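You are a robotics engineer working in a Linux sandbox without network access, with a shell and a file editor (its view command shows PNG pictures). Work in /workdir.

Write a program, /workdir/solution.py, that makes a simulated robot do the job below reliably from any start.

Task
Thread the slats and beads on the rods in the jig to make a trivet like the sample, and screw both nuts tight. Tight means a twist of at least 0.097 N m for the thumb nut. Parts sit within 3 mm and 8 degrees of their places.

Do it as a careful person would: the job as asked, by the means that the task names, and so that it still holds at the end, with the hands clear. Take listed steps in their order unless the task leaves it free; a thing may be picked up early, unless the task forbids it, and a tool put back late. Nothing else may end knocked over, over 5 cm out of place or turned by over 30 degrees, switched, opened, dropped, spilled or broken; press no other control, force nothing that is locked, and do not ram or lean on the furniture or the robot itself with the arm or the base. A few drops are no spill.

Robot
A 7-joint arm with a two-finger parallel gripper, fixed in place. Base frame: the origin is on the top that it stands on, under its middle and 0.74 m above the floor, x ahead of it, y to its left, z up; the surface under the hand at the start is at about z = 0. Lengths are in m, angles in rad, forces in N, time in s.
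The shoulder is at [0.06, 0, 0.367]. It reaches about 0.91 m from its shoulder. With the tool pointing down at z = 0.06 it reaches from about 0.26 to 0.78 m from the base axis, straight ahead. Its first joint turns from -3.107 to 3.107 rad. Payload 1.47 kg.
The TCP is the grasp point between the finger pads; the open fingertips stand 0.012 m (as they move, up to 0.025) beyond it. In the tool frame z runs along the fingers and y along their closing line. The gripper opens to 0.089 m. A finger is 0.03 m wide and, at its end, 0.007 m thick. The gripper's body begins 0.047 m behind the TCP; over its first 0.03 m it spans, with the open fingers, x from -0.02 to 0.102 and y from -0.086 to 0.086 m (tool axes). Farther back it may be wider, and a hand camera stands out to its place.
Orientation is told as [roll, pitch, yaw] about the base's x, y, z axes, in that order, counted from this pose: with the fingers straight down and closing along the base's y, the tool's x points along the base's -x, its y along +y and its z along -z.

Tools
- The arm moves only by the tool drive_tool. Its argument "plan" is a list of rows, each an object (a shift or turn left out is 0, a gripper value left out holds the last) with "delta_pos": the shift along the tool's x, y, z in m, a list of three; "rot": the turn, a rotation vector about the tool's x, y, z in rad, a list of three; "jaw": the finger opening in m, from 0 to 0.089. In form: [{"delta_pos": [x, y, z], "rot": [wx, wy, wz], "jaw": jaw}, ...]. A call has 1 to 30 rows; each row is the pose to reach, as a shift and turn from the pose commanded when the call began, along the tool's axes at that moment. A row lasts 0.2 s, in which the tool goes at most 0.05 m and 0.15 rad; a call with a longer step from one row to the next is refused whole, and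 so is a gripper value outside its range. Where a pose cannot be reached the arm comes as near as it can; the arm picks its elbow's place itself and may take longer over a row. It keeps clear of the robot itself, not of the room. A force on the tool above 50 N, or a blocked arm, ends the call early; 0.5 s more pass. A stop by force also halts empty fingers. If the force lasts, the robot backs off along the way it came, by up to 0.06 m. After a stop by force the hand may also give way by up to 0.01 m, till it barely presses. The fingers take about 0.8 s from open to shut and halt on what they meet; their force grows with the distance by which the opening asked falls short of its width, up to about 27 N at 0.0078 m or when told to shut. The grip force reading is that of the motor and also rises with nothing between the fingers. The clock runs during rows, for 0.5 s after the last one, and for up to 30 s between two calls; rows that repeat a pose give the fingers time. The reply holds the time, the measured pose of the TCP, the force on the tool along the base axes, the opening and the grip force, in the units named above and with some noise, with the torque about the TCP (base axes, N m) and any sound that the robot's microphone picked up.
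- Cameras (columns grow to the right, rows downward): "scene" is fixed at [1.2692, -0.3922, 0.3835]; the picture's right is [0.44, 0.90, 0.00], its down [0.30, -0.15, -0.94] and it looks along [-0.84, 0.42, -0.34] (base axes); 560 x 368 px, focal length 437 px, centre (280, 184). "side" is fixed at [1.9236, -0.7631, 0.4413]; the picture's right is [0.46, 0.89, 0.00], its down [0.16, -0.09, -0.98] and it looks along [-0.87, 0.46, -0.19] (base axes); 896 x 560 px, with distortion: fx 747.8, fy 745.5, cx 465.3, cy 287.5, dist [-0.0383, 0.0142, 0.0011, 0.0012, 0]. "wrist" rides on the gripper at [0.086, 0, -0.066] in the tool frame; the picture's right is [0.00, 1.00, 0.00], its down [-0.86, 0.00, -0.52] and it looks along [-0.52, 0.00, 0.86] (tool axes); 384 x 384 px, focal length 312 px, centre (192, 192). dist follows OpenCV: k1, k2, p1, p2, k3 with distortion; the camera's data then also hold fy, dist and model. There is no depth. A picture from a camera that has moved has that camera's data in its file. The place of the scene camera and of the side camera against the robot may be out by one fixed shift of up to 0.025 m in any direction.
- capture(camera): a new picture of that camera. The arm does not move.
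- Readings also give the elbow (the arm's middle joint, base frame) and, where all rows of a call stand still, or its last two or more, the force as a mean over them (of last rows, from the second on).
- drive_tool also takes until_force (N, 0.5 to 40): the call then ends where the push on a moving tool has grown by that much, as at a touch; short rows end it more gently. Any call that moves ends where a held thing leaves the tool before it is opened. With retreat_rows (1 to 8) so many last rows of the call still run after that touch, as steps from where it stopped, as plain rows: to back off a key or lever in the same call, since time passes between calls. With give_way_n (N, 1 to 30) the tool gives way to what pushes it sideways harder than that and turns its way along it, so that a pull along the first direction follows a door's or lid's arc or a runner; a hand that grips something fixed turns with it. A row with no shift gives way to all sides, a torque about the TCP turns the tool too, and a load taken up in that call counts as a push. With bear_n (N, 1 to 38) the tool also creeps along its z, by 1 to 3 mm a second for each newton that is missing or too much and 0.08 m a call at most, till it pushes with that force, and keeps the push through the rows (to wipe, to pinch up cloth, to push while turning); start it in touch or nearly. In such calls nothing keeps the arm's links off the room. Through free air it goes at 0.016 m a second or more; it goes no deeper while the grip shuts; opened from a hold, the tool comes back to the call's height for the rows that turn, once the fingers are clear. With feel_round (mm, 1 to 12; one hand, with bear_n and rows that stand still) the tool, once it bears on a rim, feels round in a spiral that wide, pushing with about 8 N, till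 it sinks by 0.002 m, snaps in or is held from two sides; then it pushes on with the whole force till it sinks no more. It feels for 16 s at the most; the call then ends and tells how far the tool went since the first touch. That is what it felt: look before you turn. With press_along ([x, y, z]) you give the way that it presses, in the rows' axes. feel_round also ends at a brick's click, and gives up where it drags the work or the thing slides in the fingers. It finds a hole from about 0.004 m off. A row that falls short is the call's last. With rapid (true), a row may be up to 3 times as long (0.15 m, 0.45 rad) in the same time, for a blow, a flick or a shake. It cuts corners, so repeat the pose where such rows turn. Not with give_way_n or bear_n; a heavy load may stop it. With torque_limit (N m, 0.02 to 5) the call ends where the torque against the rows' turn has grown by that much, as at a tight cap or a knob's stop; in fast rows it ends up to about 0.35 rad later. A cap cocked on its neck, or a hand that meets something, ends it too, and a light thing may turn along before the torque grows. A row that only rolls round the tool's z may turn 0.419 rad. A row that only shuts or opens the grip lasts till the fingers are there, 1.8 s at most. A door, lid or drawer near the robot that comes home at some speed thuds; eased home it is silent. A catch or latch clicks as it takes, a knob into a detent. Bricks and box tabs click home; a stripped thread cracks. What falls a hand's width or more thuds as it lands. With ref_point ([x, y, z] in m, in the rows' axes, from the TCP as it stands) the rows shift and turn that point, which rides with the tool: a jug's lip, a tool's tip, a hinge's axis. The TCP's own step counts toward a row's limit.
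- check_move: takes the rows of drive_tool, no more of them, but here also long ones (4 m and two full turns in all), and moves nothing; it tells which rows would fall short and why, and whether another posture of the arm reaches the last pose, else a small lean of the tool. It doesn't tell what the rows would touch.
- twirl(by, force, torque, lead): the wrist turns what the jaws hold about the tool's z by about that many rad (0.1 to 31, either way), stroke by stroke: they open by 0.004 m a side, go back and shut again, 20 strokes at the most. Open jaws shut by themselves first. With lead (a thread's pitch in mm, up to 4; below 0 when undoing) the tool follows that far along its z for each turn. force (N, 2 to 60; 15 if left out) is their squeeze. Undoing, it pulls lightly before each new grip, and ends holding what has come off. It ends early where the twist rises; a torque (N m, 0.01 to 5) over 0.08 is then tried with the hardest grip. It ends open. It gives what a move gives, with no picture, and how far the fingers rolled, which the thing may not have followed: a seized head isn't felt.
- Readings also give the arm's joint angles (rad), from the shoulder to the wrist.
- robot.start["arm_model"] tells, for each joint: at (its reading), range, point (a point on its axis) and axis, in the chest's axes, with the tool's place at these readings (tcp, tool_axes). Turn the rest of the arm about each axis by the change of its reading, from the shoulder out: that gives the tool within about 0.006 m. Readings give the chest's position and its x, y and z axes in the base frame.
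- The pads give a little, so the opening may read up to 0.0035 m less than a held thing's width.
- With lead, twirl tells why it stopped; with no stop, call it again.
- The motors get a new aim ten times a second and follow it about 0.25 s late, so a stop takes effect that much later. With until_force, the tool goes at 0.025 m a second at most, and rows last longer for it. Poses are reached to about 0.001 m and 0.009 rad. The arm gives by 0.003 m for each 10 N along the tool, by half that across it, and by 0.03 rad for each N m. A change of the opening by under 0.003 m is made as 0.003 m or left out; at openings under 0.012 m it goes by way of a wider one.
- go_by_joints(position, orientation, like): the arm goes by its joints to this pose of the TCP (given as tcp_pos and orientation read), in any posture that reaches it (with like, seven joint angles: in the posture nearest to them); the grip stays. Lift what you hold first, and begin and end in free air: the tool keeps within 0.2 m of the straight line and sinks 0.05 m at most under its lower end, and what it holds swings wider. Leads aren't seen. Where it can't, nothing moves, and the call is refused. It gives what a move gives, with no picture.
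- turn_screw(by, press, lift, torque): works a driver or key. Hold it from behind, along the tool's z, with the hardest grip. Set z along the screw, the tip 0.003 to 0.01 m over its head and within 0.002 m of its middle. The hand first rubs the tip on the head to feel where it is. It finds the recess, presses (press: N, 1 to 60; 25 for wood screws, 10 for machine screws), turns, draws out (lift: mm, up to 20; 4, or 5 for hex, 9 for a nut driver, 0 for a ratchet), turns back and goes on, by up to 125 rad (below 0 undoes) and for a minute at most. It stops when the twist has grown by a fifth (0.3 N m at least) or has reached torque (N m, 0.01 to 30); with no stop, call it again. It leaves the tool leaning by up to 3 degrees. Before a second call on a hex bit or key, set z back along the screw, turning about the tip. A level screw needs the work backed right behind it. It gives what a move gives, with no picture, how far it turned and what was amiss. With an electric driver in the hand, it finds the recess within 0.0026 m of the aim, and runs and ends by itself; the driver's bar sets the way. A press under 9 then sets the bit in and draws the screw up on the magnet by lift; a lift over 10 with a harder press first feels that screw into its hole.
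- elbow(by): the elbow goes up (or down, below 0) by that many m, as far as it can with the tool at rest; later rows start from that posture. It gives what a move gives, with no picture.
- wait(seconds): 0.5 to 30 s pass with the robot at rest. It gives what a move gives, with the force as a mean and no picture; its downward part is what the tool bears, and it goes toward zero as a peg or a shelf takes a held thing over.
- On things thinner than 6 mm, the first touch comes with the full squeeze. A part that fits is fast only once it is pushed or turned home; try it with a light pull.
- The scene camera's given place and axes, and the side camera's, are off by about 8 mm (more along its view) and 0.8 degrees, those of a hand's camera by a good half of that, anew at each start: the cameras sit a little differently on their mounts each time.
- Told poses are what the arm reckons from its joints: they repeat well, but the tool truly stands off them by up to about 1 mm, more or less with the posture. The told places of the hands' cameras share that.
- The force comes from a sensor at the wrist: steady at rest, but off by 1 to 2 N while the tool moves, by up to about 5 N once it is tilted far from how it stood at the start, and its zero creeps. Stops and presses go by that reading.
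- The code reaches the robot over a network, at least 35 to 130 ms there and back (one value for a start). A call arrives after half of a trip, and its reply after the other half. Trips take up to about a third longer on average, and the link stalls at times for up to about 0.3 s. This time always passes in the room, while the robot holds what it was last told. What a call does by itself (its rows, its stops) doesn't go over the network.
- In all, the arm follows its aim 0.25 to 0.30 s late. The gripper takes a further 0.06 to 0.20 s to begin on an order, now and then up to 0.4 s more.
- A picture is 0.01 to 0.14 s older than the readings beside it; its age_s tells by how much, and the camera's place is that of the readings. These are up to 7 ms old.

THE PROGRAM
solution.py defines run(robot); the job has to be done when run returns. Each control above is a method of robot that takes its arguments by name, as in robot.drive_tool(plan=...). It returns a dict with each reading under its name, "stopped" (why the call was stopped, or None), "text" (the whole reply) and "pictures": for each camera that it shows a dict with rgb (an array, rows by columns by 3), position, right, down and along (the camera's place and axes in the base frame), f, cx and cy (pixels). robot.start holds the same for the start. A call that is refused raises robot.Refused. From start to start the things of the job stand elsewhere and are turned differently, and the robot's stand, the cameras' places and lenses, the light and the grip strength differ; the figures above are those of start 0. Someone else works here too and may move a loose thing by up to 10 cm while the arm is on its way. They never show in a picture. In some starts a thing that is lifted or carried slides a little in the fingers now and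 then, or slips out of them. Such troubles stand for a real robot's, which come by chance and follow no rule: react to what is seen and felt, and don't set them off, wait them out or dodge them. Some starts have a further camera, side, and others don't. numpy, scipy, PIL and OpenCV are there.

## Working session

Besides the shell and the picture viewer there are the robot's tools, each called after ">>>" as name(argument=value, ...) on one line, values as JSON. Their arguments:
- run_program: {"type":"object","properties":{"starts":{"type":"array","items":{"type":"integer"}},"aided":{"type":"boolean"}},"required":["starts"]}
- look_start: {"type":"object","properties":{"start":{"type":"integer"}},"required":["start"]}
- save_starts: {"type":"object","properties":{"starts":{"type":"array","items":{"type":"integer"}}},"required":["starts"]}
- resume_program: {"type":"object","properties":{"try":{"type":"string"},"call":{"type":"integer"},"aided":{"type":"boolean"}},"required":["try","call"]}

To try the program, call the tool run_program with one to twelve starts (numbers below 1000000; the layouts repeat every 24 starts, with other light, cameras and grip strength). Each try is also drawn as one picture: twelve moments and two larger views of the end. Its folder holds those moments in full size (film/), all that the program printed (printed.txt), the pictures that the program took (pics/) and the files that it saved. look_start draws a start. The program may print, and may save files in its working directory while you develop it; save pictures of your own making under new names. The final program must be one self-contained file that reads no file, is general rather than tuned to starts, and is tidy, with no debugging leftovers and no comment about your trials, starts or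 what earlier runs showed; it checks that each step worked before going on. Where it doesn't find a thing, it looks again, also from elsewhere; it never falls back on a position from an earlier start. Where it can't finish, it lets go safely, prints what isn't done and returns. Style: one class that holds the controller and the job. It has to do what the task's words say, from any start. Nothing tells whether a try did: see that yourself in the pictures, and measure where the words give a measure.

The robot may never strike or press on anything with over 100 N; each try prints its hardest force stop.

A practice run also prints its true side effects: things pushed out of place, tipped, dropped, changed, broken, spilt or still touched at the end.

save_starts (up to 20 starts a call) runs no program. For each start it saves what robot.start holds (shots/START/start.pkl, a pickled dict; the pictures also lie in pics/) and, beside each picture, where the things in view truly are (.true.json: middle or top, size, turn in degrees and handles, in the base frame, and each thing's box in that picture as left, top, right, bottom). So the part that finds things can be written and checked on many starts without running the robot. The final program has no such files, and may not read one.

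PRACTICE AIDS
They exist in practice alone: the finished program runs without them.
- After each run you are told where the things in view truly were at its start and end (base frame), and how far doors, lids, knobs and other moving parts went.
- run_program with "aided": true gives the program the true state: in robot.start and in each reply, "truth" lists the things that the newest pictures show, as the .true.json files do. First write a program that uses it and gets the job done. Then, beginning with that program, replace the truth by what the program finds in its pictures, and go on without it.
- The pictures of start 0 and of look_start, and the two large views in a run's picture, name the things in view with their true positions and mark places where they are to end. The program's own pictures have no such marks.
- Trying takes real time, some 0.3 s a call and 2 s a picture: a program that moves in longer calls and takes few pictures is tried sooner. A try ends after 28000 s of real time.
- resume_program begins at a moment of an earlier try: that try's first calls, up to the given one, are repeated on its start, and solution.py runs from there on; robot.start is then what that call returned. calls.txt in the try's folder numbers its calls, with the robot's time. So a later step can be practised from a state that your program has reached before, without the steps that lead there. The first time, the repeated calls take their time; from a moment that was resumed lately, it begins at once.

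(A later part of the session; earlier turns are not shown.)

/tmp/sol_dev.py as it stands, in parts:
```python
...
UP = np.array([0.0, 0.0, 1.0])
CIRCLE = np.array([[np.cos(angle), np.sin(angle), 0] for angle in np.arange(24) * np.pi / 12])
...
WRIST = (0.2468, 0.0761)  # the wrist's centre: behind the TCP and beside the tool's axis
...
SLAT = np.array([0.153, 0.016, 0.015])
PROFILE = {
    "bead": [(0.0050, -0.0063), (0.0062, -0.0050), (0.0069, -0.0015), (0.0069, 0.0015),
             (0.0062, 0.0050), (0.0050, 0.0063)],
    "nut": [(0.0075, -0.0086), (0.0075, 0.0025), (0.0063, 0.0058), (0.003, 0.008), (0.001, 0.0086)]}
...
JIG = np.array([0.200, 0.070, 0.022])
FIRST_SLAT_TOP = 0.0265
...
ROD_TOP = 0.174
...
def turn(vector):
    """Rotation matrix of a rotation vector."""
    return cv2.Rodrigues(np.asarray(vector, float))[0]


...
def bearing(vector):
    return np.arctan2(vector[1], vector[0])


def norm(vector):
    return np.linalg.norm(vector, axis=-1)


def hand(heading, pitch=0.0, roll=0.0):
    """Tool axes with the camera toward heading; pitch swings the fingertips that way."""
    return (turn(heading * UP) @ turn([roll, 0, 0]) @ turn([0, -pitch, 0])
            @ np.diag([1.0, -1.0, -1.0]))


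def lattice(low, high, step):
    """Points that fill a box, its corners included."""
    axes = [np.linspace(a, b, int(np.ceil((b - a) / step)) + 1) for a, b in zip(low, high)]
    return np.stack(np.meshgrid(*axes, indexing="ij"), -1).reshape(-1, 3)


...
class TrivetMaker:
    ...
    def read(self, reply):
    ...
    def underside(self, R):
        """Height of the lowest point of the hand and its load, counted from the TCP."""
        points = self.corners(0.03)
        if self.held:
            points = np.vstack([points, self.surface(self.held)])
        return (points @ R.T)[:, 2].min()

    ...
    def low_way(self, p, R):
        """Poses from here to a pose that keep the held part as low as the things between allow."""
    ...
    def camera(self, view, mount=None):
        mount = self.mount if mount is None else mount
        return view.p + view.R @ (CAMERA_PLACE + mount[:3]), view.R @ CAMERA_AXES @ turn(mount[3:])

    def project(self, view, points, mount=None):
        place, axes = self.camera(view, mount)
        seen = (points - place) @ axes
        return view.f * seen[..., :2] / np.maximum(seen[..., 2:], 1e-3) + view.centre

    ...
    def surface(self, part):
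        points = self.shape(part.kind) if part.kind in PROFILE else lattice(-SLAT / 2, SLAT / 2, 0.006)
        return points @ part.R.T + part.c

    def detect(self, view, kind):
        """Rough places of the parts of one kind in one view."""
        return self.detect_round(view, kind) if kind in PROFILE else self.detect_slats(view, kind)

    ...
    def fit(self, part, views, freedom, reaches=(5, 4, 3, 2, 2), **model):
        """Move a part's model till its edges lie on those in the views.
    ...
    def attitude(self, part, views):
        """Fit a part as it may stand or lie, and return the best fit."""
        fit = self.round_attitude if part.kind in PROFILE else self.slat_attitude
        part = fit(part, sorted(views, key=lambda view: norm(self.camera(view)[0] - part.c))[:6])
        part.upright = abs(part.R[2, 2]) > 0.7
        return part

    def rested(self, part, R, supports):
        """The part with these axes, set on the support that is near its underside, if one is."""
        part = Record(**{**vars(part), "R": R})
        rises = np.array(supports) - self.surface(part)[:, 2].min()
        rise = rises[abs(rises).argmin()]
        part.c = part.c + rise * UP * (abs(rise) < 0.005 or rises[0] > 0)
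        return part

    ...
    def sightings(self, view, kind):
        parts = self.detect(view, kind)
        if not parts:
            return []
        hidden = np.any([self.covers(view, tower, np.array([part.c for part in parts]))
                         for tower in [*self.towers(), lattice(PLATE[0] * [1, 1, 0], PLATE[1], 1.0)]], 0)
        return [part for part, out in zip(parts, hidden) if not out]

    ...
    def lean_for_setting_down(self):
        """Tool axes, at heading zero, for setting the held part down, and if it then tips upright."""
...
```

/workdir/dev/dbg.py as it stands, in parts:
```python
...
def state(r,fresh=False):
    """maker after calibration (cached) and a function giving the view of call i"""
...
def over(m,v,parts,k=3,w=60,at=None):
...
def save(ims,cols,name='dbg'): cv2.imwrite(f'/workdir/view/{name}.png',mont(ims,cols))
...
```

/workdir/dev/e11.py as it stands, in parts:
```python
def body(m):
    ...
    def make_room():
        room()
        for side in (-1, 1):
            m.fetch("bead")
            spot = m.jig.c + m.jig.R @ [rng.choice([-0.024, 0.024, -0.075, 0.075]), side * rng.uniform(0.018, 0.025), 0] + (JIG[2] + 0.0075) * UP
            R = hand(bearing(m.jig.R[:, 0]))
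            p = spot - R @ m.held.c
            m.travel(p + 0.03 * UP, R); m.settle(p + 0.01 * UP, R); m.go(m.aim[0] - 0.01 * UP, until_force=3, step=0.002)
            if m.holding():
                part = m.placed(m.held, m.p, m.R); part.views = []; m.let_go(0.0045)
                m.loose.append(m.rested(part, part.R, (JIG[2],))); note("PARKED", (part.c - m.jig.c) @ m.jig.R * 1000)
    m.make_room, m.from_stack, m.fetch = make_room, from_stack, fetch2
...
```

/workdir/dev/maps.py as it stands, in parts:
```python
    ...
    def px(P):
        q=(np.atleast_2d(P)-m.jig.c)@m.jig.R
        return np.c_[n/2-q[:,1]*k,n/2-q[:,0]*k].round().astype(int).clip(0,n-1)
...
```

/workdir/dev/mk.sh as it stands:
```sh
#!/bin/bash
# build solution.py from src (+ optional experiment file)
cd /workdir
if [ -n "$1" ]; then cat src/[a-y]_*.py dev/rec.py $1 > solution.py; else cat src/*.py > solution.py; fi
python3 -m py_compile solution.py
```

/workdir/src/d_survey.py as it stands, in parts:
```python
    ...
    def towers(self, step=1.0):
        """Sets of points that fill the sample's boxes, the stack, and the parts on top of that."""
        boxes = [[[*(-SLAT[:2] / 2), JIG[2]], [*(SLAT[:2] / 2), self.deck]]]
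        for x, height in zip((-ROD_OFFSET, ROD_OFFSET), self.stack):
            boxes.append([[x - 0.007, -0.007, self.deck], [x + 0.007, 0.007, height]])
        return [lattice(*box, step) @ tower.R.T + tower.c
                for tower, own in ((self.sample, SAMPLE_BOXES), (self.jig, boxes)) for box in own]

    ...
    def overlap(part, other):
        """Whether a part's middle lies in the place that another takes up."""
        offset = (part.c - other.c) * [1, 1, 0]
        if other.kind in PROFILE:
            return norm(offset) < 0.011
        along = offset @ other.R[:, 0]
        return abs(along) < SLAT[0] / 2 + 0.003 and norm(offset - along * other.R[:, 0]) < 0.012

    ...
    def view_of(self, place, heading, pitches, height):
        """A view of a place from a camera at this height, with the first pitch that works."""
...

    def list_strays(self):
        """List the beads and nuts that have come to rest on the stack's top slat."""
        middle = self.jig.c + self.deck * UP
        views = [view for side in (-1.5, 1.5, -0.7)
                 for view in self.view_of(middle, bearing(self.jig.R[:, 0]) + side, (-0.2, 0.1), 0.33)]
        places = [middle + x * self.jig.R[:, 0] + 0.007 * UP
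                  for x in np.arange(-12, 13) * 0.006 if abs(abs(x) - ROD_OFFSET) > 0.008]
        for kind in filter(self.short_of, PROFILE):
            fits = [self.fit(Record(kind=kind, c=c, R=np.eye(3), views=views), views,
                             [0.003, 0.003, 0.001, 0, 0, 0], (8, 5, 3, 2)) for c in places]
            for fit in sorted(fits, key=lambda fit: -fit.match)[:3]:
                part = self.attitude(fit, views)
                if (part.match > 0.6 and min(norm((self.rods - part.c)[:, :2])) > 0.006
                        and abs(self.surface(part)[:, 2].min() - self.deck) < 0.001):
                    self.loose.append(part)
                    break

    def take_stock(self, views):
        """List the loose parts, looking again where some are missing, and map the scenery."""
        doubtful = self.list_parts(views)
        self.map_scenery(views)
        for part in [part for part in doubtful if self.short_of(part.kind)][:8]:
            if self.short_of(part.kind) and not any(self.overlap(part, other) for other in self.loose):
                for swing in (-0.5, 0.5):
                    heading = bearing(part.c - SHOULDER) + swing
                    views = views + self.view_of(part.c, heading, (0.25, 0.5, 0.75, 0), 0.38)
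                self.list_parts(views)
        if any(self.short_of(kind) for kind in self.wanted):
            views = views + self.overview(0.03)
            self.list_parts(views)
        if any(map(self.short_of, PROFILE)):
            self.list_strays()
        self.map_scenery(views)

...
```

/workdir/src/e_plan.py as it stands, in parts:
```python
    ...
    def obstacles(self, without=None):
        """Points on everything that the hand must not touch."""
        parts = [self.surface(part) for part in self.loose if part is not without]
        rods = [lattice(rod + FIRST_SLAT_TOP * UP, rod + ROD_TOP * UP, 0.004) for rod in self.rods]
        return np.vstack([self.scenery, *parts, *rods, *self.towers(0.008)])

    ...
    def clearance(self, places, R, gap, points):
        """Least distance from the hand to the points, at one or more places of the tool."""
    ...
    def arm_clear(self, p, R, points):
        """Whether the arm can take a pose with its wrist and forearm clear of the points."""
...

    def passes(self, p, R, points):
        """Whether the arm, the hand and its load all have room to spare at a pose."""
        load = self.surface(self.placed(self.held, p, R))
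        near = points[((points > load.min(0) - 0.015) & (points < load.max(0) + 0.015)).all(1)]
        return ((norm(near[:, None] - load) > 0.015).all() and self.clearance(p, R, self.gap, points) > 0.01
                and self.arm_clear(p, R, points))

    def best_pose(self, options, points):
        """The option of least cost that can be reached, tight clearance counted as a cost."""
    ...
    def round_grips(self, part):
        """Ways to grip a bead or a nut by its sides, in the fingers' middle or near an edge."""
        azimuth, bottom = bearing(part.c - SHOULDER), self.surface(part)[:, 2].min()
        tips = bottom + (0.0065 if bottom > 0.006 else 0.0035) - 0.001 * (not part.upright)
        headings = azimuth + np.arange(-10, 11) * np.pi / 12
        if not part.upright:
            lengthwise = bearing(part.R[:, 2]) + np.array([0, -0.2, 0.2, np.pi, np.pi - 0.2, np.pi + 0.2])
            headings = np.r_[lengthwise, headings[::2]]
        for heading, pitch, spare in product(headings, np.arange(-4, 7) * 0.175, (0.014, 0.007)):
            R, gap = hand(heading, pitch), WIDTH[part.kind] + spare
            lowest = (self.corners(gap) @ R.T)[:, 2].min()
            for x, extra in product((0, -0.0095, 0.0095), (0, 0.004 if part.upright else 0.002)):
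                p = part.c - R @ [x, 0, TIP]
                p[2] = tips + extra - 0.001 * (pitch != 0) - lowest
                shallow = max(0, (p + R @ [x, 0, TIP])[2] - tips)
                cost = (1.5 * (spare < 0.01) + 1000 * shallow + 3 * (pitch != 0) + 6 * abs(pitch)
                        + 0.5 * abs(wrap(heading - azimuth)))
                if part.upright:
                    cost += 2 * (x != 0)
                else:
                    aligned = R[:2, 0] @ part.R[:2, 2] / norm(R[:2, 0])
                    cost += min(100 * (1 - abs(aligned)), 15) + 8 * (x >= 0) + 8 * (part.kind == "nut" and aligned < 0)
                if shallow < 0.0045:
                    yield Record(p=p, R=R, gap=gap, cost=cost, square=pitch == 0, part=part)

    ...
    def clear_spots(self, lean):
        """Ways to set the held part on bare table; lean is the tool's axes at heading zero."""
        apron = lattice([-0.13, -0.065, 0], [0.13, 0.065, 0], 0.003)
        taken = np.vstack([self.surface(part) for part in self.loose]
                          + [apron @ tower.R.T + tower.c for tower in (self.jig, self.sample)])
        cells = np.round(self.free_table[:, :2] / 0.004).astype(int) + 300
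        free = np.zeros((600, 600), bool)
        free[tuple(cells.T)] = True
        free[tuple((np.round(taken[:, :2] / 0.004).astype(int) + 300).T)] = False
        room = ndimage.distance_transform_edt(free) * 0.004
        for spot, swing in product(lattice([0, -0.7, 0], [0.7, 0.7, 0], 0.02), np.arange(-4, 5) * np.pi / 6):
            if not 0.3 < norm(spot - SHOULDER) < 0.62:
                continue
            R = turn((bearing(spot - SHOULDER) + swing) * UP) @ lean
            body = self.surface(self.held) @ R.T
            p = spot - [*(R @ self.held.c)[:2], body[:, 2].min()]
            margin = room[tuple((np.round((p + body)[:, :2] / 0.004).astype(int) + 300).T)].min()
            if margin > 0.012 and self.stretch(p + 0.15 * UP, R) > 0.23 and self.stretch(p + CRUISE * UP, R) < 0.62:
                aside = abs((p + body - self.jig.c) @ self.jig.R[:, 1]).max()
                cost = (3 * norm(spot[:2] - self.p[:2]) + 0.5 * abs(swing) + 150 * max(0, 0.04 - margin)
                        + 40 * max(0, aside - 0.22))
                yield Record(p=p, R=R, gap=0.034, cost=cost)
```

```bash
cd /workdir; awk '/#671 measure/,/#8[0-9][0-9] take_stock/' runs/032_start160/notes.txt | grep -vE "check_held|swing|carry True|^      nut" | cut -c1-170 | head -36; python3 - <<'E'
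import pickle,numpy as np
L=pickle.load(open('/workdir/runs/032_start160/rec.pkl','rb'))
for i in range(672,680):
    n,k,o=L[i]; print(i,n,o.get('tcp_pos'),o.get('ft_force'),str(o.get('stopped'))[:50], [r['delta_pos'] for r in k.get('plan',[]) if 'delta_pos' in r][-1:] and np.round([r['delta_pos'] for r in k['plan']][-1],3))
E
```

```text
  #671 measure(bead[420.6 366.5  34. ] y0 t0 m0.97 h0.41 v2, [namespace(p=array([0.43477457, 0.358055) -> True TRUE black bead [421. 366.  29.] y-177 t0 
  #671 grip_for(bead[420.6 366.5  34. ] y0 t0 m0.97 h0.41 v2) -> pose[435. 358.  59.] tilt 60 gap 21 cost 36.9 room 0.1 sq False  
    #673 drive stopped at [437.4 358.6  83.8] aim [435.36 358.15  78.66] F [ 1.  -1.2  0.8] stopped in row 1: the force on the tool changed by as much as was asked; the c
 #676 pick(bead[420.6 366.5  34. ] y0 t0 m0.97 h0.41 v2) -> False gap 20.7 held None [9s]
    #677 TEXT heard: thud
 #698 take_stock([10]) -> None 
      pale[373.4 737.5   7.5] y26 t0 m0.82 h1.23 v2
      bead[313.2 399.2   6.9] y70 t90 m0.86 h0.78 v3 
  #698 grip_for(bead[313.2 399.2   6.9] y70 t90 m0.86 h0.78 v3) -> pose[316. 408.  27.] tilt 0 gap 28 cost 1.3 room 3.8 sq True  
  #705 measure(bead[313.2 400.2   6.9] y152 t90 m0.84 h0.00 v3, [namespace(p=array([0.2791468 , 0.421676) -> True TRUE black bead [314. 399.   7.] y56 t90 
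  #705 grip_for(bead[313.2 400.2   6.9] y152 t90 m0.84 h0.00 v3) -> pose[305. 405.  27.] tilt 0 gap 28 cost 0.8 room 20.0 sq True  
  #714 measure(bead[312.2 399.5   6.9] y145 t90 m0.87 h1.01 v3, [3]) -> True TRUE black bead [314. 399.   7.] y56 t90 
  #714 grip_for(bead[312.2 399.5   6.9] y145 t90 m0.87 h1.01 v3) -> pose[304. 405.  27.] tilt 0 gap 28 cost 0.8 room 20.0 sq True  
 #718 pick(bead[312.2 399.5   6.9] y145 t90 m0.87 h1.01 v3) -> True gap 13.3 held bead[-9.3  0.  20.5] y0 t90 m0.87 h1.01 v3 
    #720 drive stopped at [353.6 488.5  27.5] aim [353.25 488.74  20.24] F [-0.5 -0.5  0.8] stopped in row 17: the force on the tool changed by as much as was asked; the 
 #722 put_down() -> None  
 #744 take_stock([10]) -> None 
      pale[373.6 738.4  14.3] y27 t15 m0.94 h0.62 v2
      bead[356.6 494.9   6.3] y0 t0 m0.95 h1.11 v5 
  #744 grip_for(bead[356.6 494.9   6.3] y0 t0 m0.95 h1.11 v5) -> pose[357. 495.  28.] tilt 0 gap 28 cost 0.0 room 20.0 sq True  
  #753 measure(bead[357.2 495.3   6.3] y0 t0 m0.81 h1.38 v5, [3]) -> True TRUE black bead [358. 494.   6.] y-99 t180 
  #753 grip_for(bead[357.2 495.3   6.3] y0 t0 m0.81 h1.38 v5) -> pose[357. 495.  28.] tilt 0 gap 28 cost 0.0 room 20.0 sq True  
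 #757 pick(bead[357.2 495.3   6.3] y0 t0 m0.81 h1.38 v5) -> True gap 13.3 held bead[-0.3  0.  22.1] y-124 t0 m0.81 h1.38 v5 
 #765 start_on_rods([459.3 429.    0. ], 0.0050) -> True  
 #775 seen_seated(bead, [459.3 429.    0. ], 0.1369) -> False  
 #781 felt_seated(bead, [459.3 429.    0. ], 0.1369) -> False  
 #836 take_stock([10]) -> None 
672 drive_tool [0.4354, 0.3585, 0.1034] [0.6, -1.5, -0.8] None [ 0.005  0.    -0.003]
673 drive_tool [0.4374, 0.3586, 0.0838] [1.0, -1.2, 0.8] stopped in row 1: the force on the tool changed by [-0.022 -0.     0.012]
674 drive_tool [0.4358, 0.3585, 0.0634] [0.2, -0.8, 0.9] None [-0.017 -0.     0.01 ]
675 drive_tool [0.4358, 0.3585, 0.0633] [-0.4, -0.8, -0.2] None []
676 drive_tool [0.436, 0.3583, 0.0634] [-0.2, -1.3, 0.0] None []
677 drive_tool [0.4356, 0.359, 0.2848] [0.0, -0.5, 0.0] None [ 0.192  0.001 -0.11 ]
678 go_by_joints [0.3358, 0.0798, 0.3799] [-0.4, -0.3, 0.1] None []
679 drive_tool [0.3358, 0.0798, 0.3798] [-0.8, -0.2, -0.2] None []
```

```bash
cd /workdir; for s in 148 152 153 165 167; do echo "=== $s"; grep -E "^ *#[0-9]+ (grip_for|pick|measure)\(bead\[[^]]* (2[5-9]|3[0-9])\.[0-9 ]\]|drag\(" runs/032_start$s/notes.txt | sed -E 's/namespace.*\) ->/) ->/; s/ y-?[0-9]+ t/ t/; s/ h[0-9.]+ v[0-9]+//g; s/held bead.*//; s/sq (True|False)//; s/black bead //' | cut -c1-125 | awk '!/grip_for/{if(g)print g; g=""; if(/pick|drag/)print; else if(/False/)print} /grip_for/{g=$0}' | awk '/grip_for/{g=$0;next}{print g; g=""; print}' | grep -v '^$'; done
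```

```text
=== 148
  #537 grip_for(bead[606.2 -95.   28.3] t0 m0.69) -> pose[ 609. -103.   56.] tilt 20 gap 28 cost 10.9 room 3.7   
 #541 pick(bead[606.2 -95.   28.3] t0 m0.69) -> True gap 13.5 
  #563 grip_for(bead[604.6 -48.4  28.3] t0 m0.64) -> pose[607. -40.  56.] tilt 20 gap 28 cost 11.4 room 3.5   
 #570 pick(bead[604.6 -48.4  28.3] t0 m0.64) -> True gap 14.3 
=== 152
  #489 grip_for(bead[ 429.  -426.3   28.3] t0 m0.63) -> pose[ 437. -423.   56.] tilt 20 gap 28 cost 10.7 room 3.9   
 #493 pick(bead[ 429.  -426.3   28.3] t0 m0.63) -> True gap 13.1 
  #512 grip_for(bead[ 374.2 -441.8   28.3] t0 m0.63) -> pose[ 369. -448.   56.] tilt 20 gap 28 cost 16.1 room 2.2   
 #518 pick(bead[ 374.2 -441.8   28.3] t0 m0.63) -> True gap 14.4 
=== 153
 #92 grip_for(bead[651.8 -41.   28.3] t0 m0.77) -> pose[660. -44.  56.] tilt 20 gap 28 cost 9.2 room 5.5   
#96 pick(bead[651.8 -41.   28.3] t0 m0.77) -> True gap 14.4 
  #169 grip_for(bead[513.6   1.   32.8] t0 m0.85) -> pose[505.   1.  60.] tilt 20 gap 28 cost 9.0 room 5.0   
 #176 pick(bead[513.6   1.   32.8] t0 m0.85) -> False gap 28.0 held None [8s]
  #714 grip_for(bead[525.2   1.4  28.3] t0 m0.60) -> pose[525.  10.  56.] tilt 40 gap 28 cost 34.3 room -0.2   
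 #722 pick(bead[525.2   1.4  28.3] t0 m0.60) -> True gap 13.6 
=== 165
  #505 grip_for(bead[ 287.  -356.    28.3] t0 m0.75) -> pose[ 293. -350.   56.] tilt 20 gap 28 cost 25.6 room 0.6   
 #509 pick(bead[ 287.  -356.    28.3] t0 m0.75) -> True gap 14.4 
  #522 grip_for(bead[ 221.7 -367.9   28.3] t0 m0.78) -> pose[ 217. -375.   56.] tilt 20 gap 28 cost 9.6 room 6.0   
 #526 pick(bead[ 221.7 -367.9   28.3] t0 m0.78) -> True gap 13.2 
=== 167
  #640 grip_for(bead[506.4  49.2  28.3] t0 m0.88) -> pose[508.  58.  56.] tilt 20 gap 21 cost 31.0 room 0.1   
 #643 pick(bead[506.4  49.2  28.3] t0 m0.88) -> False gap 21.1 held None [9s]
  #766 grip_for(bead[507.   47.7  28.3] t0 m0.62) -> pose[509.  61.  55.] tilt 50 gap 21 cost 41.9 room -0.7   
 #771 pick(bead[507.   47.7  28.3] t0 m0.62) -> False gap 21.1 held None [15s]
  #852 grip_for(bead[505.5  48.4  28.3] t0 m0.67) -> pose[506.  59.  58.] tilt 40 gap 0 cost 8.1 room 2.4 sq None  
  #856 drag(pose[506.  59.  58.] tilt 40 gap 0 cost 8.1 room 2.4 sq None) -> None  
 #856 pick(bead[505.5  48.4  28.3] t0 m0.67) -> False gap 0.0 held None 
  #1154 grip_for(bead[535.2  57.8  28.3] t0 m0.70) -> pose[536.  66.  56.] tilt 20 gap 28 cost 9.7 room 5.1   
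 #1158 pick(bead[535.2  57.8  28.3] t0 m0.70) -> True gap 14.3 
```

```bash
cd /workdir; sed -i 's/np.arange(-4, 7) \* 0.175/np.arange(-4, 5) * 0.175/' src/e_plan.py; awk '/#643 pick/,/#1158 pick/' runs/032_start167/notes.txt | grep -vE "check_held|swing|carry True|^      (nut|pale)|seen_seated.*True|start_on_rods.*True|drive stopped" | sed -E 's/namespace.*\) ->/) ->/; s/sq (True|False)//; s/black bead //' | grep -vE "grip_for.*tilt 0" | cut -c1-140; python3 - <<'E'
import pickle,numpy as np
L=pickle.load(open('/workdir/runs/032_start167/rec.pkl','rb'))
last=None
for i in range(600,1160):
    T=L[i][2].get('truth') if L[i][0]=='capture' else None
    if T:
        b=[(tuple(t['centre']),t['tilt']) for t in T if 'bead' in t['name'] and 0.02<t['centre'][2]<0.031]
        if b and b!=last: print(i,b); last=b
E
```

```text
 #643 pick(bead[506.4  49.2  28.3] y0 t0 m0.88 h1.09 v2) -> False gap 21.1 held None [9s]
 #668 take_stock([10]) -> None 
      bead[146.7   0.2   6.3] y0 t0 m0.88 h0.99 v4
      bead[505.9  48.7  28.9] y153 t90 m0.74 h0.67 v2 
  #668 grip_for(bead[146.7   0.2   6.3] y0 t0 m0.88 h0.99 v4) -> pose[151.   0.  31.] tilt 30 gap 28 cost 9.7 room 5.7   
  #677 measure(bead[147.2   0.2   6.3] y0 t0 m0.84 h0.69 v4, [3]) -> True TRUE [147.   1.   6.] y21 t0 
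  #677 grip_for(bead[147.2   0.2   6.3] y0 t0 m0.84 h0.69 v4) -> pose[151.   0.  31.] tilt 30 gap 28 cost 9.7 room 6.2   
 #681 pick(bead[147.2   0.2   6.3] y0 t0 m0.84 h0.69 v4) -> True gap 13.3 held bead[ 8.9  0.  23.8] y-180 t30 m0.84 h0.69 v4 
 #686 put_down() -> None  
  #696 measure(bead[320.5 159.7   6.3] y0 t0 m0.85 h1.63 v0, [3]) -> True TRUE [321. 160.   6.] y54 t0 
 #700 pick(bead[320.5 159.7   6.3] y0 t0 m0.85 h1.63 v0) -> True gap 13.9 held bead[ 0.2  0.  22. ] y0 t0 m0.85 h1.63 v0 
    #701 TEXT stopped in row 6: the held thing left the tool; the commanded pose is now the measured one
    #701 carry False [481.06 127.63 222.3 ] [ 0.5   0.3  -0.04  2.59  0.06  0.26  0.06]
 #701 start_on_rods([481.8  27.6   0. ], 0.0050) -> False  
 #727 take_stock([10]) -> None 
      bead[354.6 160.5   6.3] y0 t0 m0.94 h0.71 v5
      bead[506.   48.3  28.3] y0 t0 m0.72 h1.01 v2 
  #736 measure(bead[355.1 160.6   6.3] y0 t0 m0.80 h1.67 v5, [3]) -> True TRUE [355. 161.   6.] y40 t0 
 #740 pick(bead[355.1 160.6   6.3] y0 t0 m0.80 h1.67 v5) -> True gap 13.9 held bead[-0.7  0.  22.4] y-90 t0 m0.80 h1.67 v5 
#751 add(bead, [0]) -> None  [16s]
  #751 grip_for(bead[506.   48.3  28.3] y0 t0 m0.72 h1.01 v2) -> pose[508.  61.  55.] tilt 50 gap 21 cost 37.3 room -0.2   
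  #757 measure(bead[505.5  48.9  28.3] y0 t0 m0.93 h0.36 v2, [) -> True TRUE [506.  49.  29.] y-97 t0 
  #757 grip_for(bead[505.5  48.9  28.3] y0 t0 m0.93 h0.36 v2) -> pose[502.  57.  56.] tilt 40 gap 21 cost 35.6 room -0.2   
  #766 measure(bead[507.   47.7  28.3] y0 t0 m0.62 h0.65 v2, [3]) -> True TRUE [506.  49.  29.] y-97 t0 
  #766 grip_for(bead[507.   47.7  28.3] y0 t0 m0.62 h0.65 v2) -> pose[509.  61.  55.] tilt 50 gap 21 cost 41.9 room -0.7   
 #771 pick(bead[507.   47.7  28.3] y0 t0 m0.62 h0.65 v2) -> False gap 21.1 held None [15s]
 #842 take_stock([10]) -> None 
      bead[505.9  48.3  28.3] y0 t0 m0.72 h0.97 v3 [20s]
  #842 grip_for(bead[505.9  48.3  28.3] y0 t0 m0.72 h0.97 v3) -> pose[506.  59.  58.] tilt 40 gap 0 cost 8.1 room 2.4 sq None  
  #852 measure(bead[505.5  48.4  28.3] y0 t0 m0.67 h1.29 v3, [3]) -> True TRUE [506.  49.  29.] y-97 t0 
  #852 grip_for(bead[505.5  48.4  28.3] y0 t0 m0.67 h1.29 v3) -> pose[506.  59.  58.] tilt 40 gap 0 cost 8.1 room 2.4 sq None  
  #856 drag(pose[506.  59.  58.] tilt 40 gap 0 cost 8.1 room 2.4 sq None) -> None  
 #856 pick(bead[505.5  48.4  28.3] y0 t0 m0.67 h1.29 v3) -> False gap 0.0 held None 
  #939 list_strays() -> None  
 #939 take_stock([10]) -> None 
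  #1017 list_strays() -> None  
 #1017 take_stock([10]) -> None 
  #1103 list_strays() -> None  
 #1103 take_stock([10]) -> None 
 #1147 take_stock([10]) -> None 
      bead[534.4  58.2  28.3] y0 t0 m0.92 h0.79 v2 [15s]
  #1147 grip_for(bead[534.4  58.2  28.3] y0 t0 m0.92 h0.79 v2) -> pose[536.  67.  56.] tilt 20 gap 28 cost 9.7 room 5.4   
  #1154 measure(bead[535.2  57.8  28.3] y0 t0 m0.70 h1.48 v2, [) -> True TRUE [535.  58.  29.] y-97 t0 
  #1154 grip_for(bead[535.2  57.8  28.3] y0 t0 m0.70 h1.48 v2) -> pose[536.  66.  56.] tilt 20 gap 28 cost 9.7 room 5.1   
 #1158 pick(bead[535.2  57.8  28.3] y0 t0 m0.70 h1.48 v2) -> True gap 14.3 held bead[ 1.4  0.  28.7] y-180 t20 m0.70 h1.48 v2 
600 [((0.506, 0.049, 0.029), 0)]
861 [((0.535, 0.058, 0.029), 0)]
```

```bash
cd /workdir; dev/mk.sh; cat > dev/t_st.py <<'E'
from dbg import *
m,view=state('032_start167')
m.deck=FIRST_SLAT_TOP+4*0.0276; m.stack=[m.deck+0.0126,m.deck]
c=np.array([0.535,0.058,0.0283]); ims=[]
for i in [i for i in m.caps if 856<i<=939]:
    v=view(i); px=m.project(v,c)
    if not(5<px.min() and px.max()<379): continue
    det=[p for p in m.detect(v,'bead') if norm((p.c-c)[:2])<0.04]; si=[p for p in m.sightings(v,'bead') if norm((p.c-c)[:2])<0.04]
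    f=m.fit(Record(kind='bead',c=c,R=np.eye(3)),[v],[.003,.003,0,0,0,0])
    print(i,(m.camera(v)[0]*1000).round(),'clear',v.clear[int(px[1]),int(px[0])],'det',[(p.c*1000).round() for p in det],len(si),'match %.2f'%f.match)
    ims.append(over(m,v,[f],k=2,w=45))
save(ims,7,'st'); print(len(ims))
E
cd dev; python3 t_st.py
```

```text
869 [402. 286. 494.] clear True det [] 0 match 0.93
871 [554. 280. 474.] clear True det [] 0 match 0.96
873 [757. 199. 439.] clear True det [] 0 match 0.97
879 [688. -33. 446.] clear True det [array([532.,  53.,   6.])] 0 match 0.61
881 [ 546. -141.  431.] clear True det [] 0 match 0.39
883 [ 546. -353.  379.] clear False det [] 0 match 0.00
899 [758. -24. 379.] clear True det [] 0 match 0.50
901 [754.  86. 379.] clear True det [array([521.,  57.,   6.])] 1 match 0.95
914 [374. 254. 524.] clear True det [] 0 match 0.91
916 [524. 248. 504.] clear True det [] 0 match 0.95
918 [728. 167. 469.] clear True det [] 0 match 0.94
922 [ 773. -140.  469.] clear True det [] 0 match 0.45
924 [660. -65. 477.] clear True det [array([547.,  64.,   6.])] 0 match 0.50
927 [ 518. -172.  461.] clear True det [] 0 match 0.32
931 [ 543. -152.  328.] clear True det [] 0 match 0.39
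935 [543. 206. 328.] clear True det [] 0 match 0.98
939 [667. -87. 328.] clear True det [] 0 match 0.20
17
```

View /workdir/view/st.png

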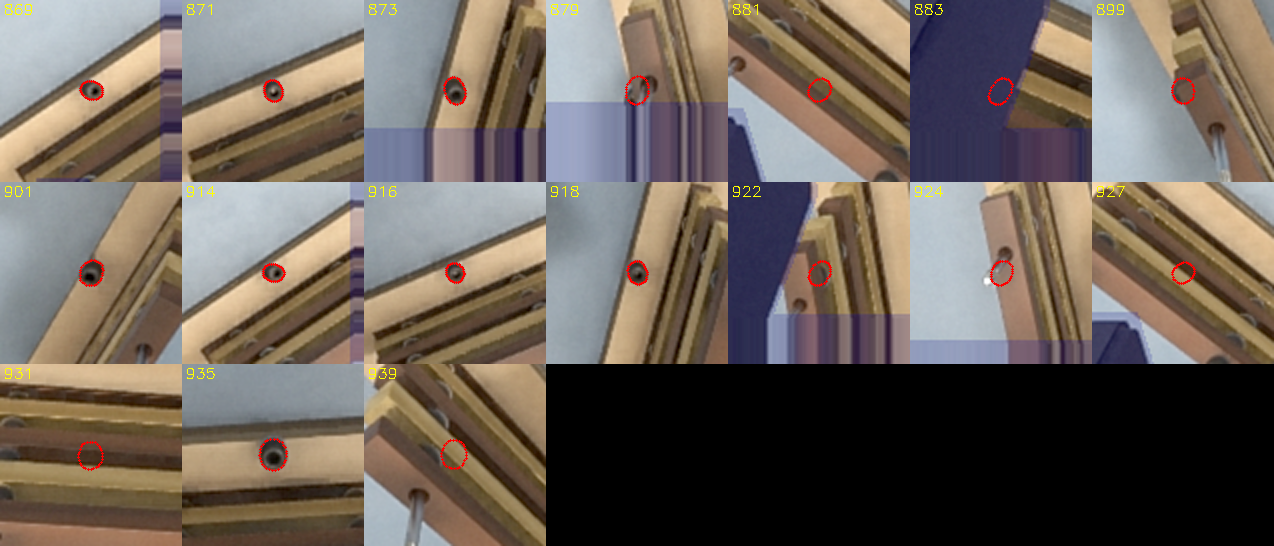

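```bash
cd /workdir; python3 - <<'E'
def sub(f,a,b):
    s=open(f).read(); assert s.count(a)==1,(f,a,s.count(a)); open(f,'w').write(s.replace(a,b))
s=open('src/d_survey.py').read()
i=s.index('    def list_strays(self):'); j=s.index('    def take_stock(self, views):')
s=s[:i]+'''    def scan(self, places, views):
        """Try a missing bead or nut at these places, given in the jig's axes; list one that fits."""
        places = np.array(places) @ self.jig.R.T + self.jig.c
        for kind in filter(self.short_of, PROFILE):
            fits = [self.fit(Record(kind=kind, c=c + 0.007 * UP, R=np.eye(3), views=views), views,
                             [0.003, 0.003, 0.001, 0, 0, 0], (8, 5, 3, 2)) for c in places]
            fits = [fit for fit in fits if min(norm((self.rods - fit.c)[:, :2])) > 0.007
                    and not any(self.overlap(fit, other) for other in self.loose)]
            for fit in sorted(fits, key=lambda fit: -fit.match)[:3]:
                part = self.attitude(fit, views)
                if (part.match > 0.6 and min(norm((self.rods - part.c)[:, :2])) > 0.006
                        and abs(self.surface(part)[:, 2].min() - places[0, 2]) < 0.001):
                    self.loose.append(part)
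                    break

    def list_strays(self):
        """List the beads and nuts that have come to rest beside the stack on the jig, or on its top."""
        middle, heading, all_views = self.jig.c + self.deck * UP, bearing(self.jig.R[:, 0]), []
        for side in (-1, 1):
            views = [view for swing in (1.9, 1.1)
                     for view in self.view_of(middle, heading + side * swing, (-0.2, 0.1), 0.33)]
            ledge = lattice([-0.096, 0.005, JIG[2]], [0.096, 0.03, JIG[2]], 0.009)
            self.scan(ledge[(abs(ledge[:, :2]) > SLAT[:2] / 2 + 0.005).any(1)] * [1, side, 1], views)
            all_views += views
        self.scan(lattice([-0.072, 0, self.deck], [0.072, 0, self.deck], 0.006), all_views)

'''+s[j:]
open('src/d_survey.py','w').write(s)
sub('src/e_plan.py','''    def passes(self, p, R, points):''','''    def wrist_room(self, p, R):
        """Room between the towers and the wrist at a pose, wherever the arm puts its elbow."""
        ring = p + (WRIST[1] * CIRCLE - WRIST[0] * UP) @ R.T
        tops = np.vstack(self.towers(0.04) + [rod + ROD_TOP * UP for rod in self.rods])
        return norm(ring[:, None] - tops).min()

    def passes(self, p, R, points):''')
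sub('src/e_plan.py','''                and self.arm_clear(p, R, points))

    def best_pose''','''                and self.arm_clear(p, R, points) and self.wrist_room(p, R) > 0.06)

    def best_pose''')
sub('src/e_plan.py','''                        + 40 * max(0, aside - 0.22))''','''                        + 40 * max(0, aside - 0.22) + 200 * max(0, 0.09 - self.wrist_room(p, R)))''')
sub('dev/e11.py','''            spot = m.jig.c + m.jig.R @ [rng.choice([-0.024, 0.024, -0.075, 0.075]), side * rng.uniform(0.018, 0.025), 0] + (JIG[2] + 0.0075) * UP
            R = hand(bearing(m.jig.R[:, 0]))
            p = spot - R @ m.held.c
''','''            pts = m.obstacles(); pts = pts[pts[:, 2] > 0.04]
            for _ in range(300):
                spot = m.jig.c + m.jig.R @ [rng.choice([-0.024, -0.01, 0.01, 0.024, -0.075, 0.075, 0.09]), side * rng.uniform(0.019, 0.03), 0] + (JIG[2] + 0.0075) * UP
                R = hand(bearing(m.jig.R[:, 0]) + rng.choice([0, 0.4, -0.4, 1.2, -1.2, 1.57, -1.57]))
                p = spot - R @ m.held.c
                if m.clearance(np.linspace(p, p + 0.2 * UP, 20), R, 0.024, pts) > 0.004: break
''')
sub('dev/e11.py','''m.loose.append(m.rested(part, part.R, (JIG[2],))); ''','')
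E
cat dev/e11.py | head -5 >/dev/null; dev/mk.sh; cat > dev/t_wr3.py <<'E'
from dbg import *
import time
m,view=state('032_start153')
vs=[view(i) for i in m.caps[:17]]
m.take_stock(vs)
m.read(m.log[266][2]); m.aim=(m.p,m.R)
m.held=Record(kind='pale',c=np.array([.0058,0,.0314]),R=turn([0,0.47,0])@np.diag([1.,-1,-1]),upright=True,square=False)
m.loose=[p for p in m.loose if norm(p.c-[.862,-.051,.0175])>0.01]
for lean in (m.lean_for_setting_down()[0],hand(0,0.48),hand(0,0,0.9),hand(0)):
    t=time.time(); s=m.best_pose(m.clear_spots(lean),m.obstacles()); print(s.p*1000,'cost %.1f'%s.cost,'room %.0f'%(m.wrist_room(s.p,s.R)*1000),'%.1fs'%(time.time()-t))
    print('  levels',[int((p[2]+m.underside(R))*1000) for p,R in m.low_way(s.p+0.03*UP,s.R)])
E
cd dev; python3 t_wr3.py; cd ..; dev/mk.sh dev/e11.py
```

```text
[ 568.96 -198.71   38.12] cost 1.2 room 127 0.9s
  levels [45, 45, 45, 44, 45, 45, 45, 45, 45, 45, 45, 45, 45, 45, 44, 44, 44, 45, 44, 30]
[ 620.71 -203.74   91.76] cost 1.0 room 191 1.0s
  levels [45, 45, 45, 45, 45, 45, 45, 44, 45, 45, 44, 45, 44, 45, 45, 45, 30]
[ 537.41 -225.14   51.48] cost 2.1 room 360 0.9s
  levels [45, 45, 44, 45, 45, 45, 45, 44, 45, 44, 45, 45, 45, 45, 45, 45, 45, 45, 45, 45, 45, 29]
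[ 634.31 -201.1    72.73] cost 1.0 room 179 1.0s
  levels [45, 45, 45, 44, 45, 45, 44, 45, 45, 44, 44, 45, 45, 45, 45, 45, 30]
```

>>> run_program(starts=[172,176,184,177,191,155], aided=true)

```text
start 172: the program ran to its end; ended at 1173 s after 816 calls; force stops 2, the hardest at 52 N; side effects: none; picture: runs/033_start172/film.png
truly, at the start (base frame, m): black bead middle [0.333, -0.237, 0.006], turned 61.0 degrees; black bead middle [0.539, -0.139, 0.006], turned 107.0 degrees; pale slat middle [0.668, -0.166, 0.013], turned -9.0 degrees; black bead middle [0.496, -0.186, 0.006], turned 9.0 degrees; black bead middle [0.164, -0.06, 0.006], turned 12.0 degrees; dark slat middle [0.584, -0.28, 0.008], turned -177.0 degrees; black bead middle [0.368, 0.042, 0.006], turned 173.0 degrees; black bead middle [0.402, -0.132, 0.006], turned 174.0 degrees; pale slat middle [0.778, -0.047, 0.018], turned 12.0 degrees; black bead middle [0.18, -0.103, 0.006], turned -109.0 degrees; black bead middle [0.436, -0.174, 0.006], turned 92.0 degrees; dark slat middle [0.577, 0.076, 0.008], turned 146.0 degrees; black bead middle [0.14, -0.181, 0.006], turned 77.0 degrees; black bead middle [0.271, 0.062, 0.006], turned 136.0 degrees; pale slat middle [0.729, 0.101, 0.008], turned 74.0 degrees; thumb nut middle [0.26, -0.113, 0.021], turned -176.0 degrees
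truly, at the end (base frame, m): black bead middle [0.578, -0.072, 0.061], turned 115.0 degrees; black bead middle [0.578, -0.073, 0.088], turned 146.0 degrees; pale slat middle [0.53, -0.072, 0.047], turned 0.0 degrees; black bead middle [0.578, -0.073, 0.033], turned -2.0 degrees; black bead middle [0.482, -0.072, 0.115], turned 5.0 degrees; dark slat middle [0.53, -0.072, 0.129], turned 180.0 degrees; black bead middle [0.481, -0.072, 0.061], turned 136.0 degrees; black bead middle [0.482, -0.072, 0.143], turned 67.0 degrees; pale slat middle [0.53, -0.073, 0.102], turned 0.0 degrees; black bead middle [0.578, -0.072, 0.115], turned -81.0 degrees; black bead middle [0.482, -0.072, 0.033], turned 131.0 degrees; dark slat middle [0.53, -0.072, 0.074], turned 180.0 degrees; black bead middle [0.577, -0.072, 0.143], turned 149.0 degrees; black bead middle [0.482, -0.072, 0.088], turned 117.0 degrees; pale slat middle [0.53, -0.072, 0.157], turned 0.0 degrees; thumb nut middle [0.26, -0.113, 0.021], turned -176.0 degrees
A pale part has slipped out of the fingers.
A pale part did not get to its place on the stack.
A bead part has slipped out of the fingers.
A bead part did not get to its place on the stack.
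A bead part could not be taken from where it was seen.
stack done, searches 6

start 176: the program ran to its end; ended at 1181 s after 824 calls; force stops 2, the hardest at 56 N; side effects: none; picture: runs/033_start176/film.png
truly, at the start (base frame, m): black bead middle [0.128, -0.412, 0.006], turned 45.0 degrees; black bead middle [0.479, -0.309, 0.006], turned 23.0 degrees; pale slat middle [0.477, -0.648, 0.018], turned 157.0 degrees; black bead middle [0.367, -0.272, 0.006], turned -130.0 degrees; black bead middle [0.092, -0.278, 0.018], turned 73.0 degrees; dark slat middle [0.331, -0.552, 0.008], turned -104.0 degrees; black bead middle [0.308, -0.442, 0.006], turned 27.0 degrees; black bead middle [0.058, -0.234, 0.018], turned -3.0 degrees; pale slat middle [0.567, -0.279, 0.008], turned 105.0 degrees; black bead middle [0.088, -0.184, 0.018], turned 129.0 degrees; black bead middle [0.288, -0.469, 0.006], turned -114.0 degrees; dark slat middle [0.477, -0.458, 0.008], turned 44.0 degrees; black bead middle [0.243, -0.3, 0.006], turned -103.0 degrees; black bead middle [0.412, -0.229, 0.006], turned -161.0 degrees; pale slat middle [0.645, -0.546, 0.017], turned -157.0 degrees; thumb nut middle [0.51, -0.354, 0.009], turned 80.0 degrees
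truly, at the end (base frame, m): black bead middle [0.325, -0.356, 0.088], turned 65.0 degrees; black bead middle [0.325, -0.356, 0.061], turned 2.0 degrees; pale slat middle [0.359, -0.39, 0.047], turned 134.0 degrees; black bead middle [0.325, -0.355, 0.033], turned -124.0 degrees; black bead middle [0.392, -0.424, 0.088], turned 102.0 degrees; dark slat middle [0.359, -0.389, 0.129], turned -45.0 degrees; black bead middle [0.325, -0.355, 0.143], turned -23.0 degrees; black bead middle [0.325, -0.355, 0.115], turned 40.0 degrees; pale slat middle [0.359, -0.389, 0.102], turned 135.0 degrees; black bead middle [0.393, -0.423, 0.115], turned 156.0 degrees; black bead middle [0.392, -0.424, 0.033], turned -107.0 degrees; dark slat middle [0.359, -0.389, 0.074], turned 135.0 degrees; black bead middle [0.392, -0.424, 0.143], turned -66.0 degrees; black bead middle [0.393, -0.423, 0.061], turned -168.0 degrees; pale slat middle [0.359, -0.39, 0.157], turned 135.0 degrees; thumb nut middle [0.51, -0.354, 0.009], turned 80.0 degrees
A bead part could not be taken from where it was seen.
A bead part could not be taken from where it was seen.
A bead part could not be taken from where it was seen.
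stack done, searches 5

start 184: the program ran to its end; ended at 1112 s after 725 calls; force stops 3, the hardest at 53 N; side effects: none; picture: runs/033_start184/film.png
truly, at the start (base frame, m): black bead middle [0.207, 0.102, 0.006], turned 138.0 degrees; black bead middle [0.643, 0.358, 0.006], turned -169.0 degrees; pale slat middle [0.376, 0.732, 0.008], turned 34.0 degrees; black bead middle [0.249, 0.372, 0.006], turned 13.0 degrees; black bead middle [0.261, 0.429, 0.006], turned 22.0 degrees; dark slat middle [0.696, 0.455, 0.008], turned -56.0 degrees; black bead middle [0.389, 0.085, 0.006], turned 163.0 degrees; black bead middle [0.198, 0.202, 0.018], turned 99.0 degrees; pale slat middle [0.551, 0.408, 0.008], turned 38.0 degrees; black bead middle [0.203, 0.392, 0.006], turned -155.0 degrees; black bead middle [0.37, 0.264, 0.006], turned 178.0 degrees; dark slat middle [0.457, 0.649, 0.008], turned -95.0 degrees; black bead middle [0.597, 0.321, 0.006], turned -78.0 degrees; black bead middle [0.146, 0.245, 0.006], turned -121.0 degrees; pale slat middle [0.31, 0.573, 0.008], turned -8.0 degrees; thumb nut middle [0.461, 0.248, 0.009], turned -92.0 degrees
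truly, at the end (base frame, m): black bead middle [0.392, 0.36, 0.143], turned 172.0 degrees; black bead middle [0.46, 0.429, 0.061], turned -160.0 degrees; pale slat middle [0.425, 0.395, 0.157], turned 45.0 degrees; black bead middle [0.459, 0.429, 0.143], turned -26.0 degrees; black bead middle [0.391, 0.36, 0.033], turned 7.0 degrees; dark slat middle [0.426, 0.394, 0.129], turned -135.0 degrees; black bead middle [0.459, 0.428, 0.115], turned -141.0 degrees; black bead middle [0.392, 0.36, 0.088], turned 128.0 degrees; pale slat middle [0.426, 0.394, 0.047], turned 45.0 degrees; black bead middle [0.392, 0.361, 0.061], turned -180.0 degrees; black bead middle [0.46, 0.428, 0.088], turned -108.0 degrees; dark slat middle [0.426, 0.394, 0.074], turned 45.0 degrees; black bead middle [0.459, 0.428, 0.033], turned -94.0 degrees; black bead middle [0.392, 0.36, 0.115], turned -84.0 degrees; pale slat middle [0.426, 0.394, 0.102], turned 45.0 degrees; thumb nut middle [0.461, 0.248, 0.009], turned -92.0 degrees
A bead part could not be taken from where it was seen.
stack done, searches 2

start 177: the program ran to its end; ended at 1231 s after 811 calls; force stops 3, the hardest at 63 N; side effects: none; picture: runs/033_start177/film.png
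truly, at the start (base frame, m): black bead middle [0.416, 0.133, 0.006], turned 139.0 degrees; black bead middle [0.61, 0.095, 0.006], turned -176.0 degrees; pale slat middle [0.835, -0.186, 0.013], turned 17.0 degrees; black bead middle [0.499, -0.132, 0.006], turned -136.0 degrees; black bead middle [0.382, -0.187, 0.006], turned -168.0 degrees; dark slat middle [0.564, -0.085, 0.008], turned 179.0 degrees; black bead middle [0.532, 0.092, 0.006], turned 165.0 degrees; black bead middle [0.255, -0.138, 0.007], turned 89.0 degrees; pale slat middle [0.862, -0.051, 0.018], turned -158.0 degrees; black bead middle [0.239, -0.083, 0.006], turned 108.0 degrees; black bead middle [0.571, -0.142, 0.006], turned 180.0 degrees; dark slat middle [0.821, 0.056, 0.016], turned 21.0 degrees; black bead middle [0.323, 0.11, 0.006], turned 25.0 degrees; black bead middle [0.482, 0.131, 0.006], turned -18.0 degrees; pale slat middle [0.753, 0.209, 0.008], turned -164.0 degrees; thumb nut middle [0.408, -0.097, 0.021], turned -122.0 degrees
truly, at the end (base frame, m): black bead middle [0.627, -0.022, 0.061], turned 180.0 degrees; black bead middle [0.531, -0.022, 0.033], turned 164.0 degrees; pale slat middle [0.579, -0.022, 0.102], turned 0.0 degrees; black bead middle [0.531, -0.022, 0.143], turned -157.0 degrees; black bead middle [0.532, -0.022, 0.088], turned -126.0 degrees; dark slat middle [0.58, -0.022, 0.074], turned 180.0 degrees; black bead middle [0.531, -0.022, 0.115], turned -23.0 degrees; black bead middle [0.627, -0.022, 0.143], turned 67.0 degrees; pale slat middle [0.58, -0.022, 0.047], turned 180.0 degrees; black bead middle [0.627, -0.022, 0.115], turned 132.0 degrees; black bead middle [0.627, -0.022, 0.033], turned -146.0 degrees; dark slat middle [0.579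, -0.022, 0.129], turned 0.0 degrees; black bead middle [0.627, -0.021, 0.088], turned 15.0 degrees; black bead middle [0.531, -0.022, 0.061], turned -16.0 degrees; pale slat middle [0.58, -0.022, 0.157], turned 180.0 degrees; thumb nut middle [0.408, -0.097, 0.021], turned -122.0 degrees
stack done, searches 3

start 191: the program ran to its end; ended at 998 s after 693 calls; force stops 4, the hardest at 70 N; side effects: none; picture: runs/033_start191/film.png
truly, at the start (base frame, m): black bead middle [0.515, -0.157, 0.006], turned 100.0 degrees; black bead middle [0.282, -0.178, 0.006], turned -89.0 degrees; pale slat middle [0.795, -0.109, 0.015], turned -54.0 degrees; black bead middle [0.53, -0.091, 0.006], turned -161.0 degrees; black bead middle [0.573, 0.13, 0.006], turned -78.0 degrees; dark slat middle [0.677, -0.082, 0.008], turned 65.0 degrees; black bead middle [0.242, 0.205, 0.006], turned 87.0 degrees; black bead middle [0.188, 0.133, 0.006], turned 1.0 degrees; pale slat middle [0.868, 0.007, 0.017], turned 173.0 degrees; black bead middle [0.478, 0.183, 0.006], turned -139.0 degrees; black bead middle [0.407, 0.216, 0.006], turned -59.0 degrees; dark slat middle [0.585, 0.271, 0.008], turned 162.0 degrees; black bead middle [0.518, 0.124, 0.006], turned -165.0 degrees; black bead middle [0.147, 0.001, 0.006], turned 21.0 degrees; pale slat middle [0.765, 0.149, 0.008], turned -159.0 degrees; thumb nut middle [0.515, 0.201, 0.009], turned 98.0 degrees
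truly, at the end (base frame, m): black bead middle [0.577, 0.028, 0.061], turned 133.0 degrees; black bead middle [0.577, 0.028, 0.088], turned -57.0 degrees; pale slat middle [0.53, 0.028, 0.047], turned 0.0 degrees; black bead middle [0.481, 0.029, 0.033], turned -154.0 degrees; black bead middle [0.482, 0.029, 0.143], turned -70.0 degrees; dark slat middle [0.529, 0.028, 0.074], turned 0.0 degrees; black bead middle [0.482, 0.029, 0.115], turned 67.0 degrees; black bead middle [0.577, 0.028, 0.115], turned -67.0 degrees; pale slat middle [0.529, 0.028, 0.157], turned -180.0 degrees; black bead middle [0.578, 0.028, 0.033], turned -146.0 degrees; black bead middle [0.482, 0.029, 0.088], turned -62.0 degrees; dark slat middle [0.529, 0.028, 0.129], turned 180.0 degrees; black bead middle [0.482, 0.028, 0.061], turned -12.0 degrees; black bead middle [0.577, 0.028, 0.143], turned 22.0 degrees; pale slat middle [0.529, 0.028, 0.102], turned 180.0 degrees; thumb nut middle [0.515, 0.201, 0.009], turned 98.0 degrees
A pale part could not be taken from where it was seen.
stack done, searches 2

start 155: the program ran to its end; ended at 969 s after 648 calls; force stops 2, the hardest at 52 N; side effects: none; picture: runs/033_start155/film.png
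truly, at the start (base frame, m): black bead middle [0.424, 0.028, 0.006], turned 37.0 degrees; black bead middle [0.244, -0.234, 0.006], turned -64.0 degrees; pale slat middle [0.528, -0.175, 0.008], turned -36.0 degrees; black bead middle [0.172, -0.164, 0.006], turned -118.0 degrees; black bead middle [0.41, -0.185, 0.006], turned -104.0 degrees; dark slat middle [0.71, -0.186, 0.014], turned -84.0 degrees; black bead middle [0.417, -0.226, 0.006], turned 166.0 degrees; black bead middle [0.648, 0.021, 0.006], turned -21.0 degrees; pale slat middle [0.863, -0.174, 0.013], turned 117.0 degrees; black bead middle [0.139, -0.244, 0.006], turned 144.0 degrees; black bead middle [0.394, -0.123, 0.006], turned -68.0 degrees; dark slat middle [0.861, -0.066, 0.016], turned 3.0 degrees; black bead middle [0.493, 0.063, 0.006], turned 127.0 degrees; black bead middle [0.331, 0.036, 0.006], turned -129.0 degrees; pale slat middle [0.631, 0.111, 0.008], turned 142.0 degrees; thumb nut middle [0.524, -0.258, 0.009], turned -129.0 degrees
truly, at the end (base frame, m): black bead middle [0.482, -0.072, 0.033], turned 16.0 degrees; black bead middle [0.578, -0.072, 0.088], turned -42.0 degrees; pale slat middle [0.53, -0.072, 0.047], turned 0.0 degrees; black bead middle [0.578, -0.072, 0.143], turned -77.0 degrees; black bead middle [0.577, -0.072, 0.033], turned -68.0 degrees; dark slat middle [0.53, -0.072, 0.074], turned 0.0 degrees; black bead middle [0.482, -0.072, 0.088], turned -161.0 degrees; black bead middle [0.481, -0.072, 0.143], turned -112.0 degrees; pale slat middle [0.53, -0.072, 0.157], turned -180.0 degrees; black bead middle [0.482, -0.072, 0.115], turned -149.0 degrees; black bead middle [0.578, -0.072, 0.115], turned -54.0 degrees; dark slat middle [0.529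, -0.072, 0.129], turned 0.0 degrees; black bead middle [0.482, -0.072, 0.061], turned 84.0 degrees; black bead middle [0.578, -0.072, 0.061], turned -142.0 degrees; pale slat middle [0.53, -0.072, 0.102], turned -180.0 degrees; thumb nut middle [0.524, -0.258, 0.009], turned -129.0 degrees
A bead part could not be taken from where it was seen.
stack done, searches 1
```

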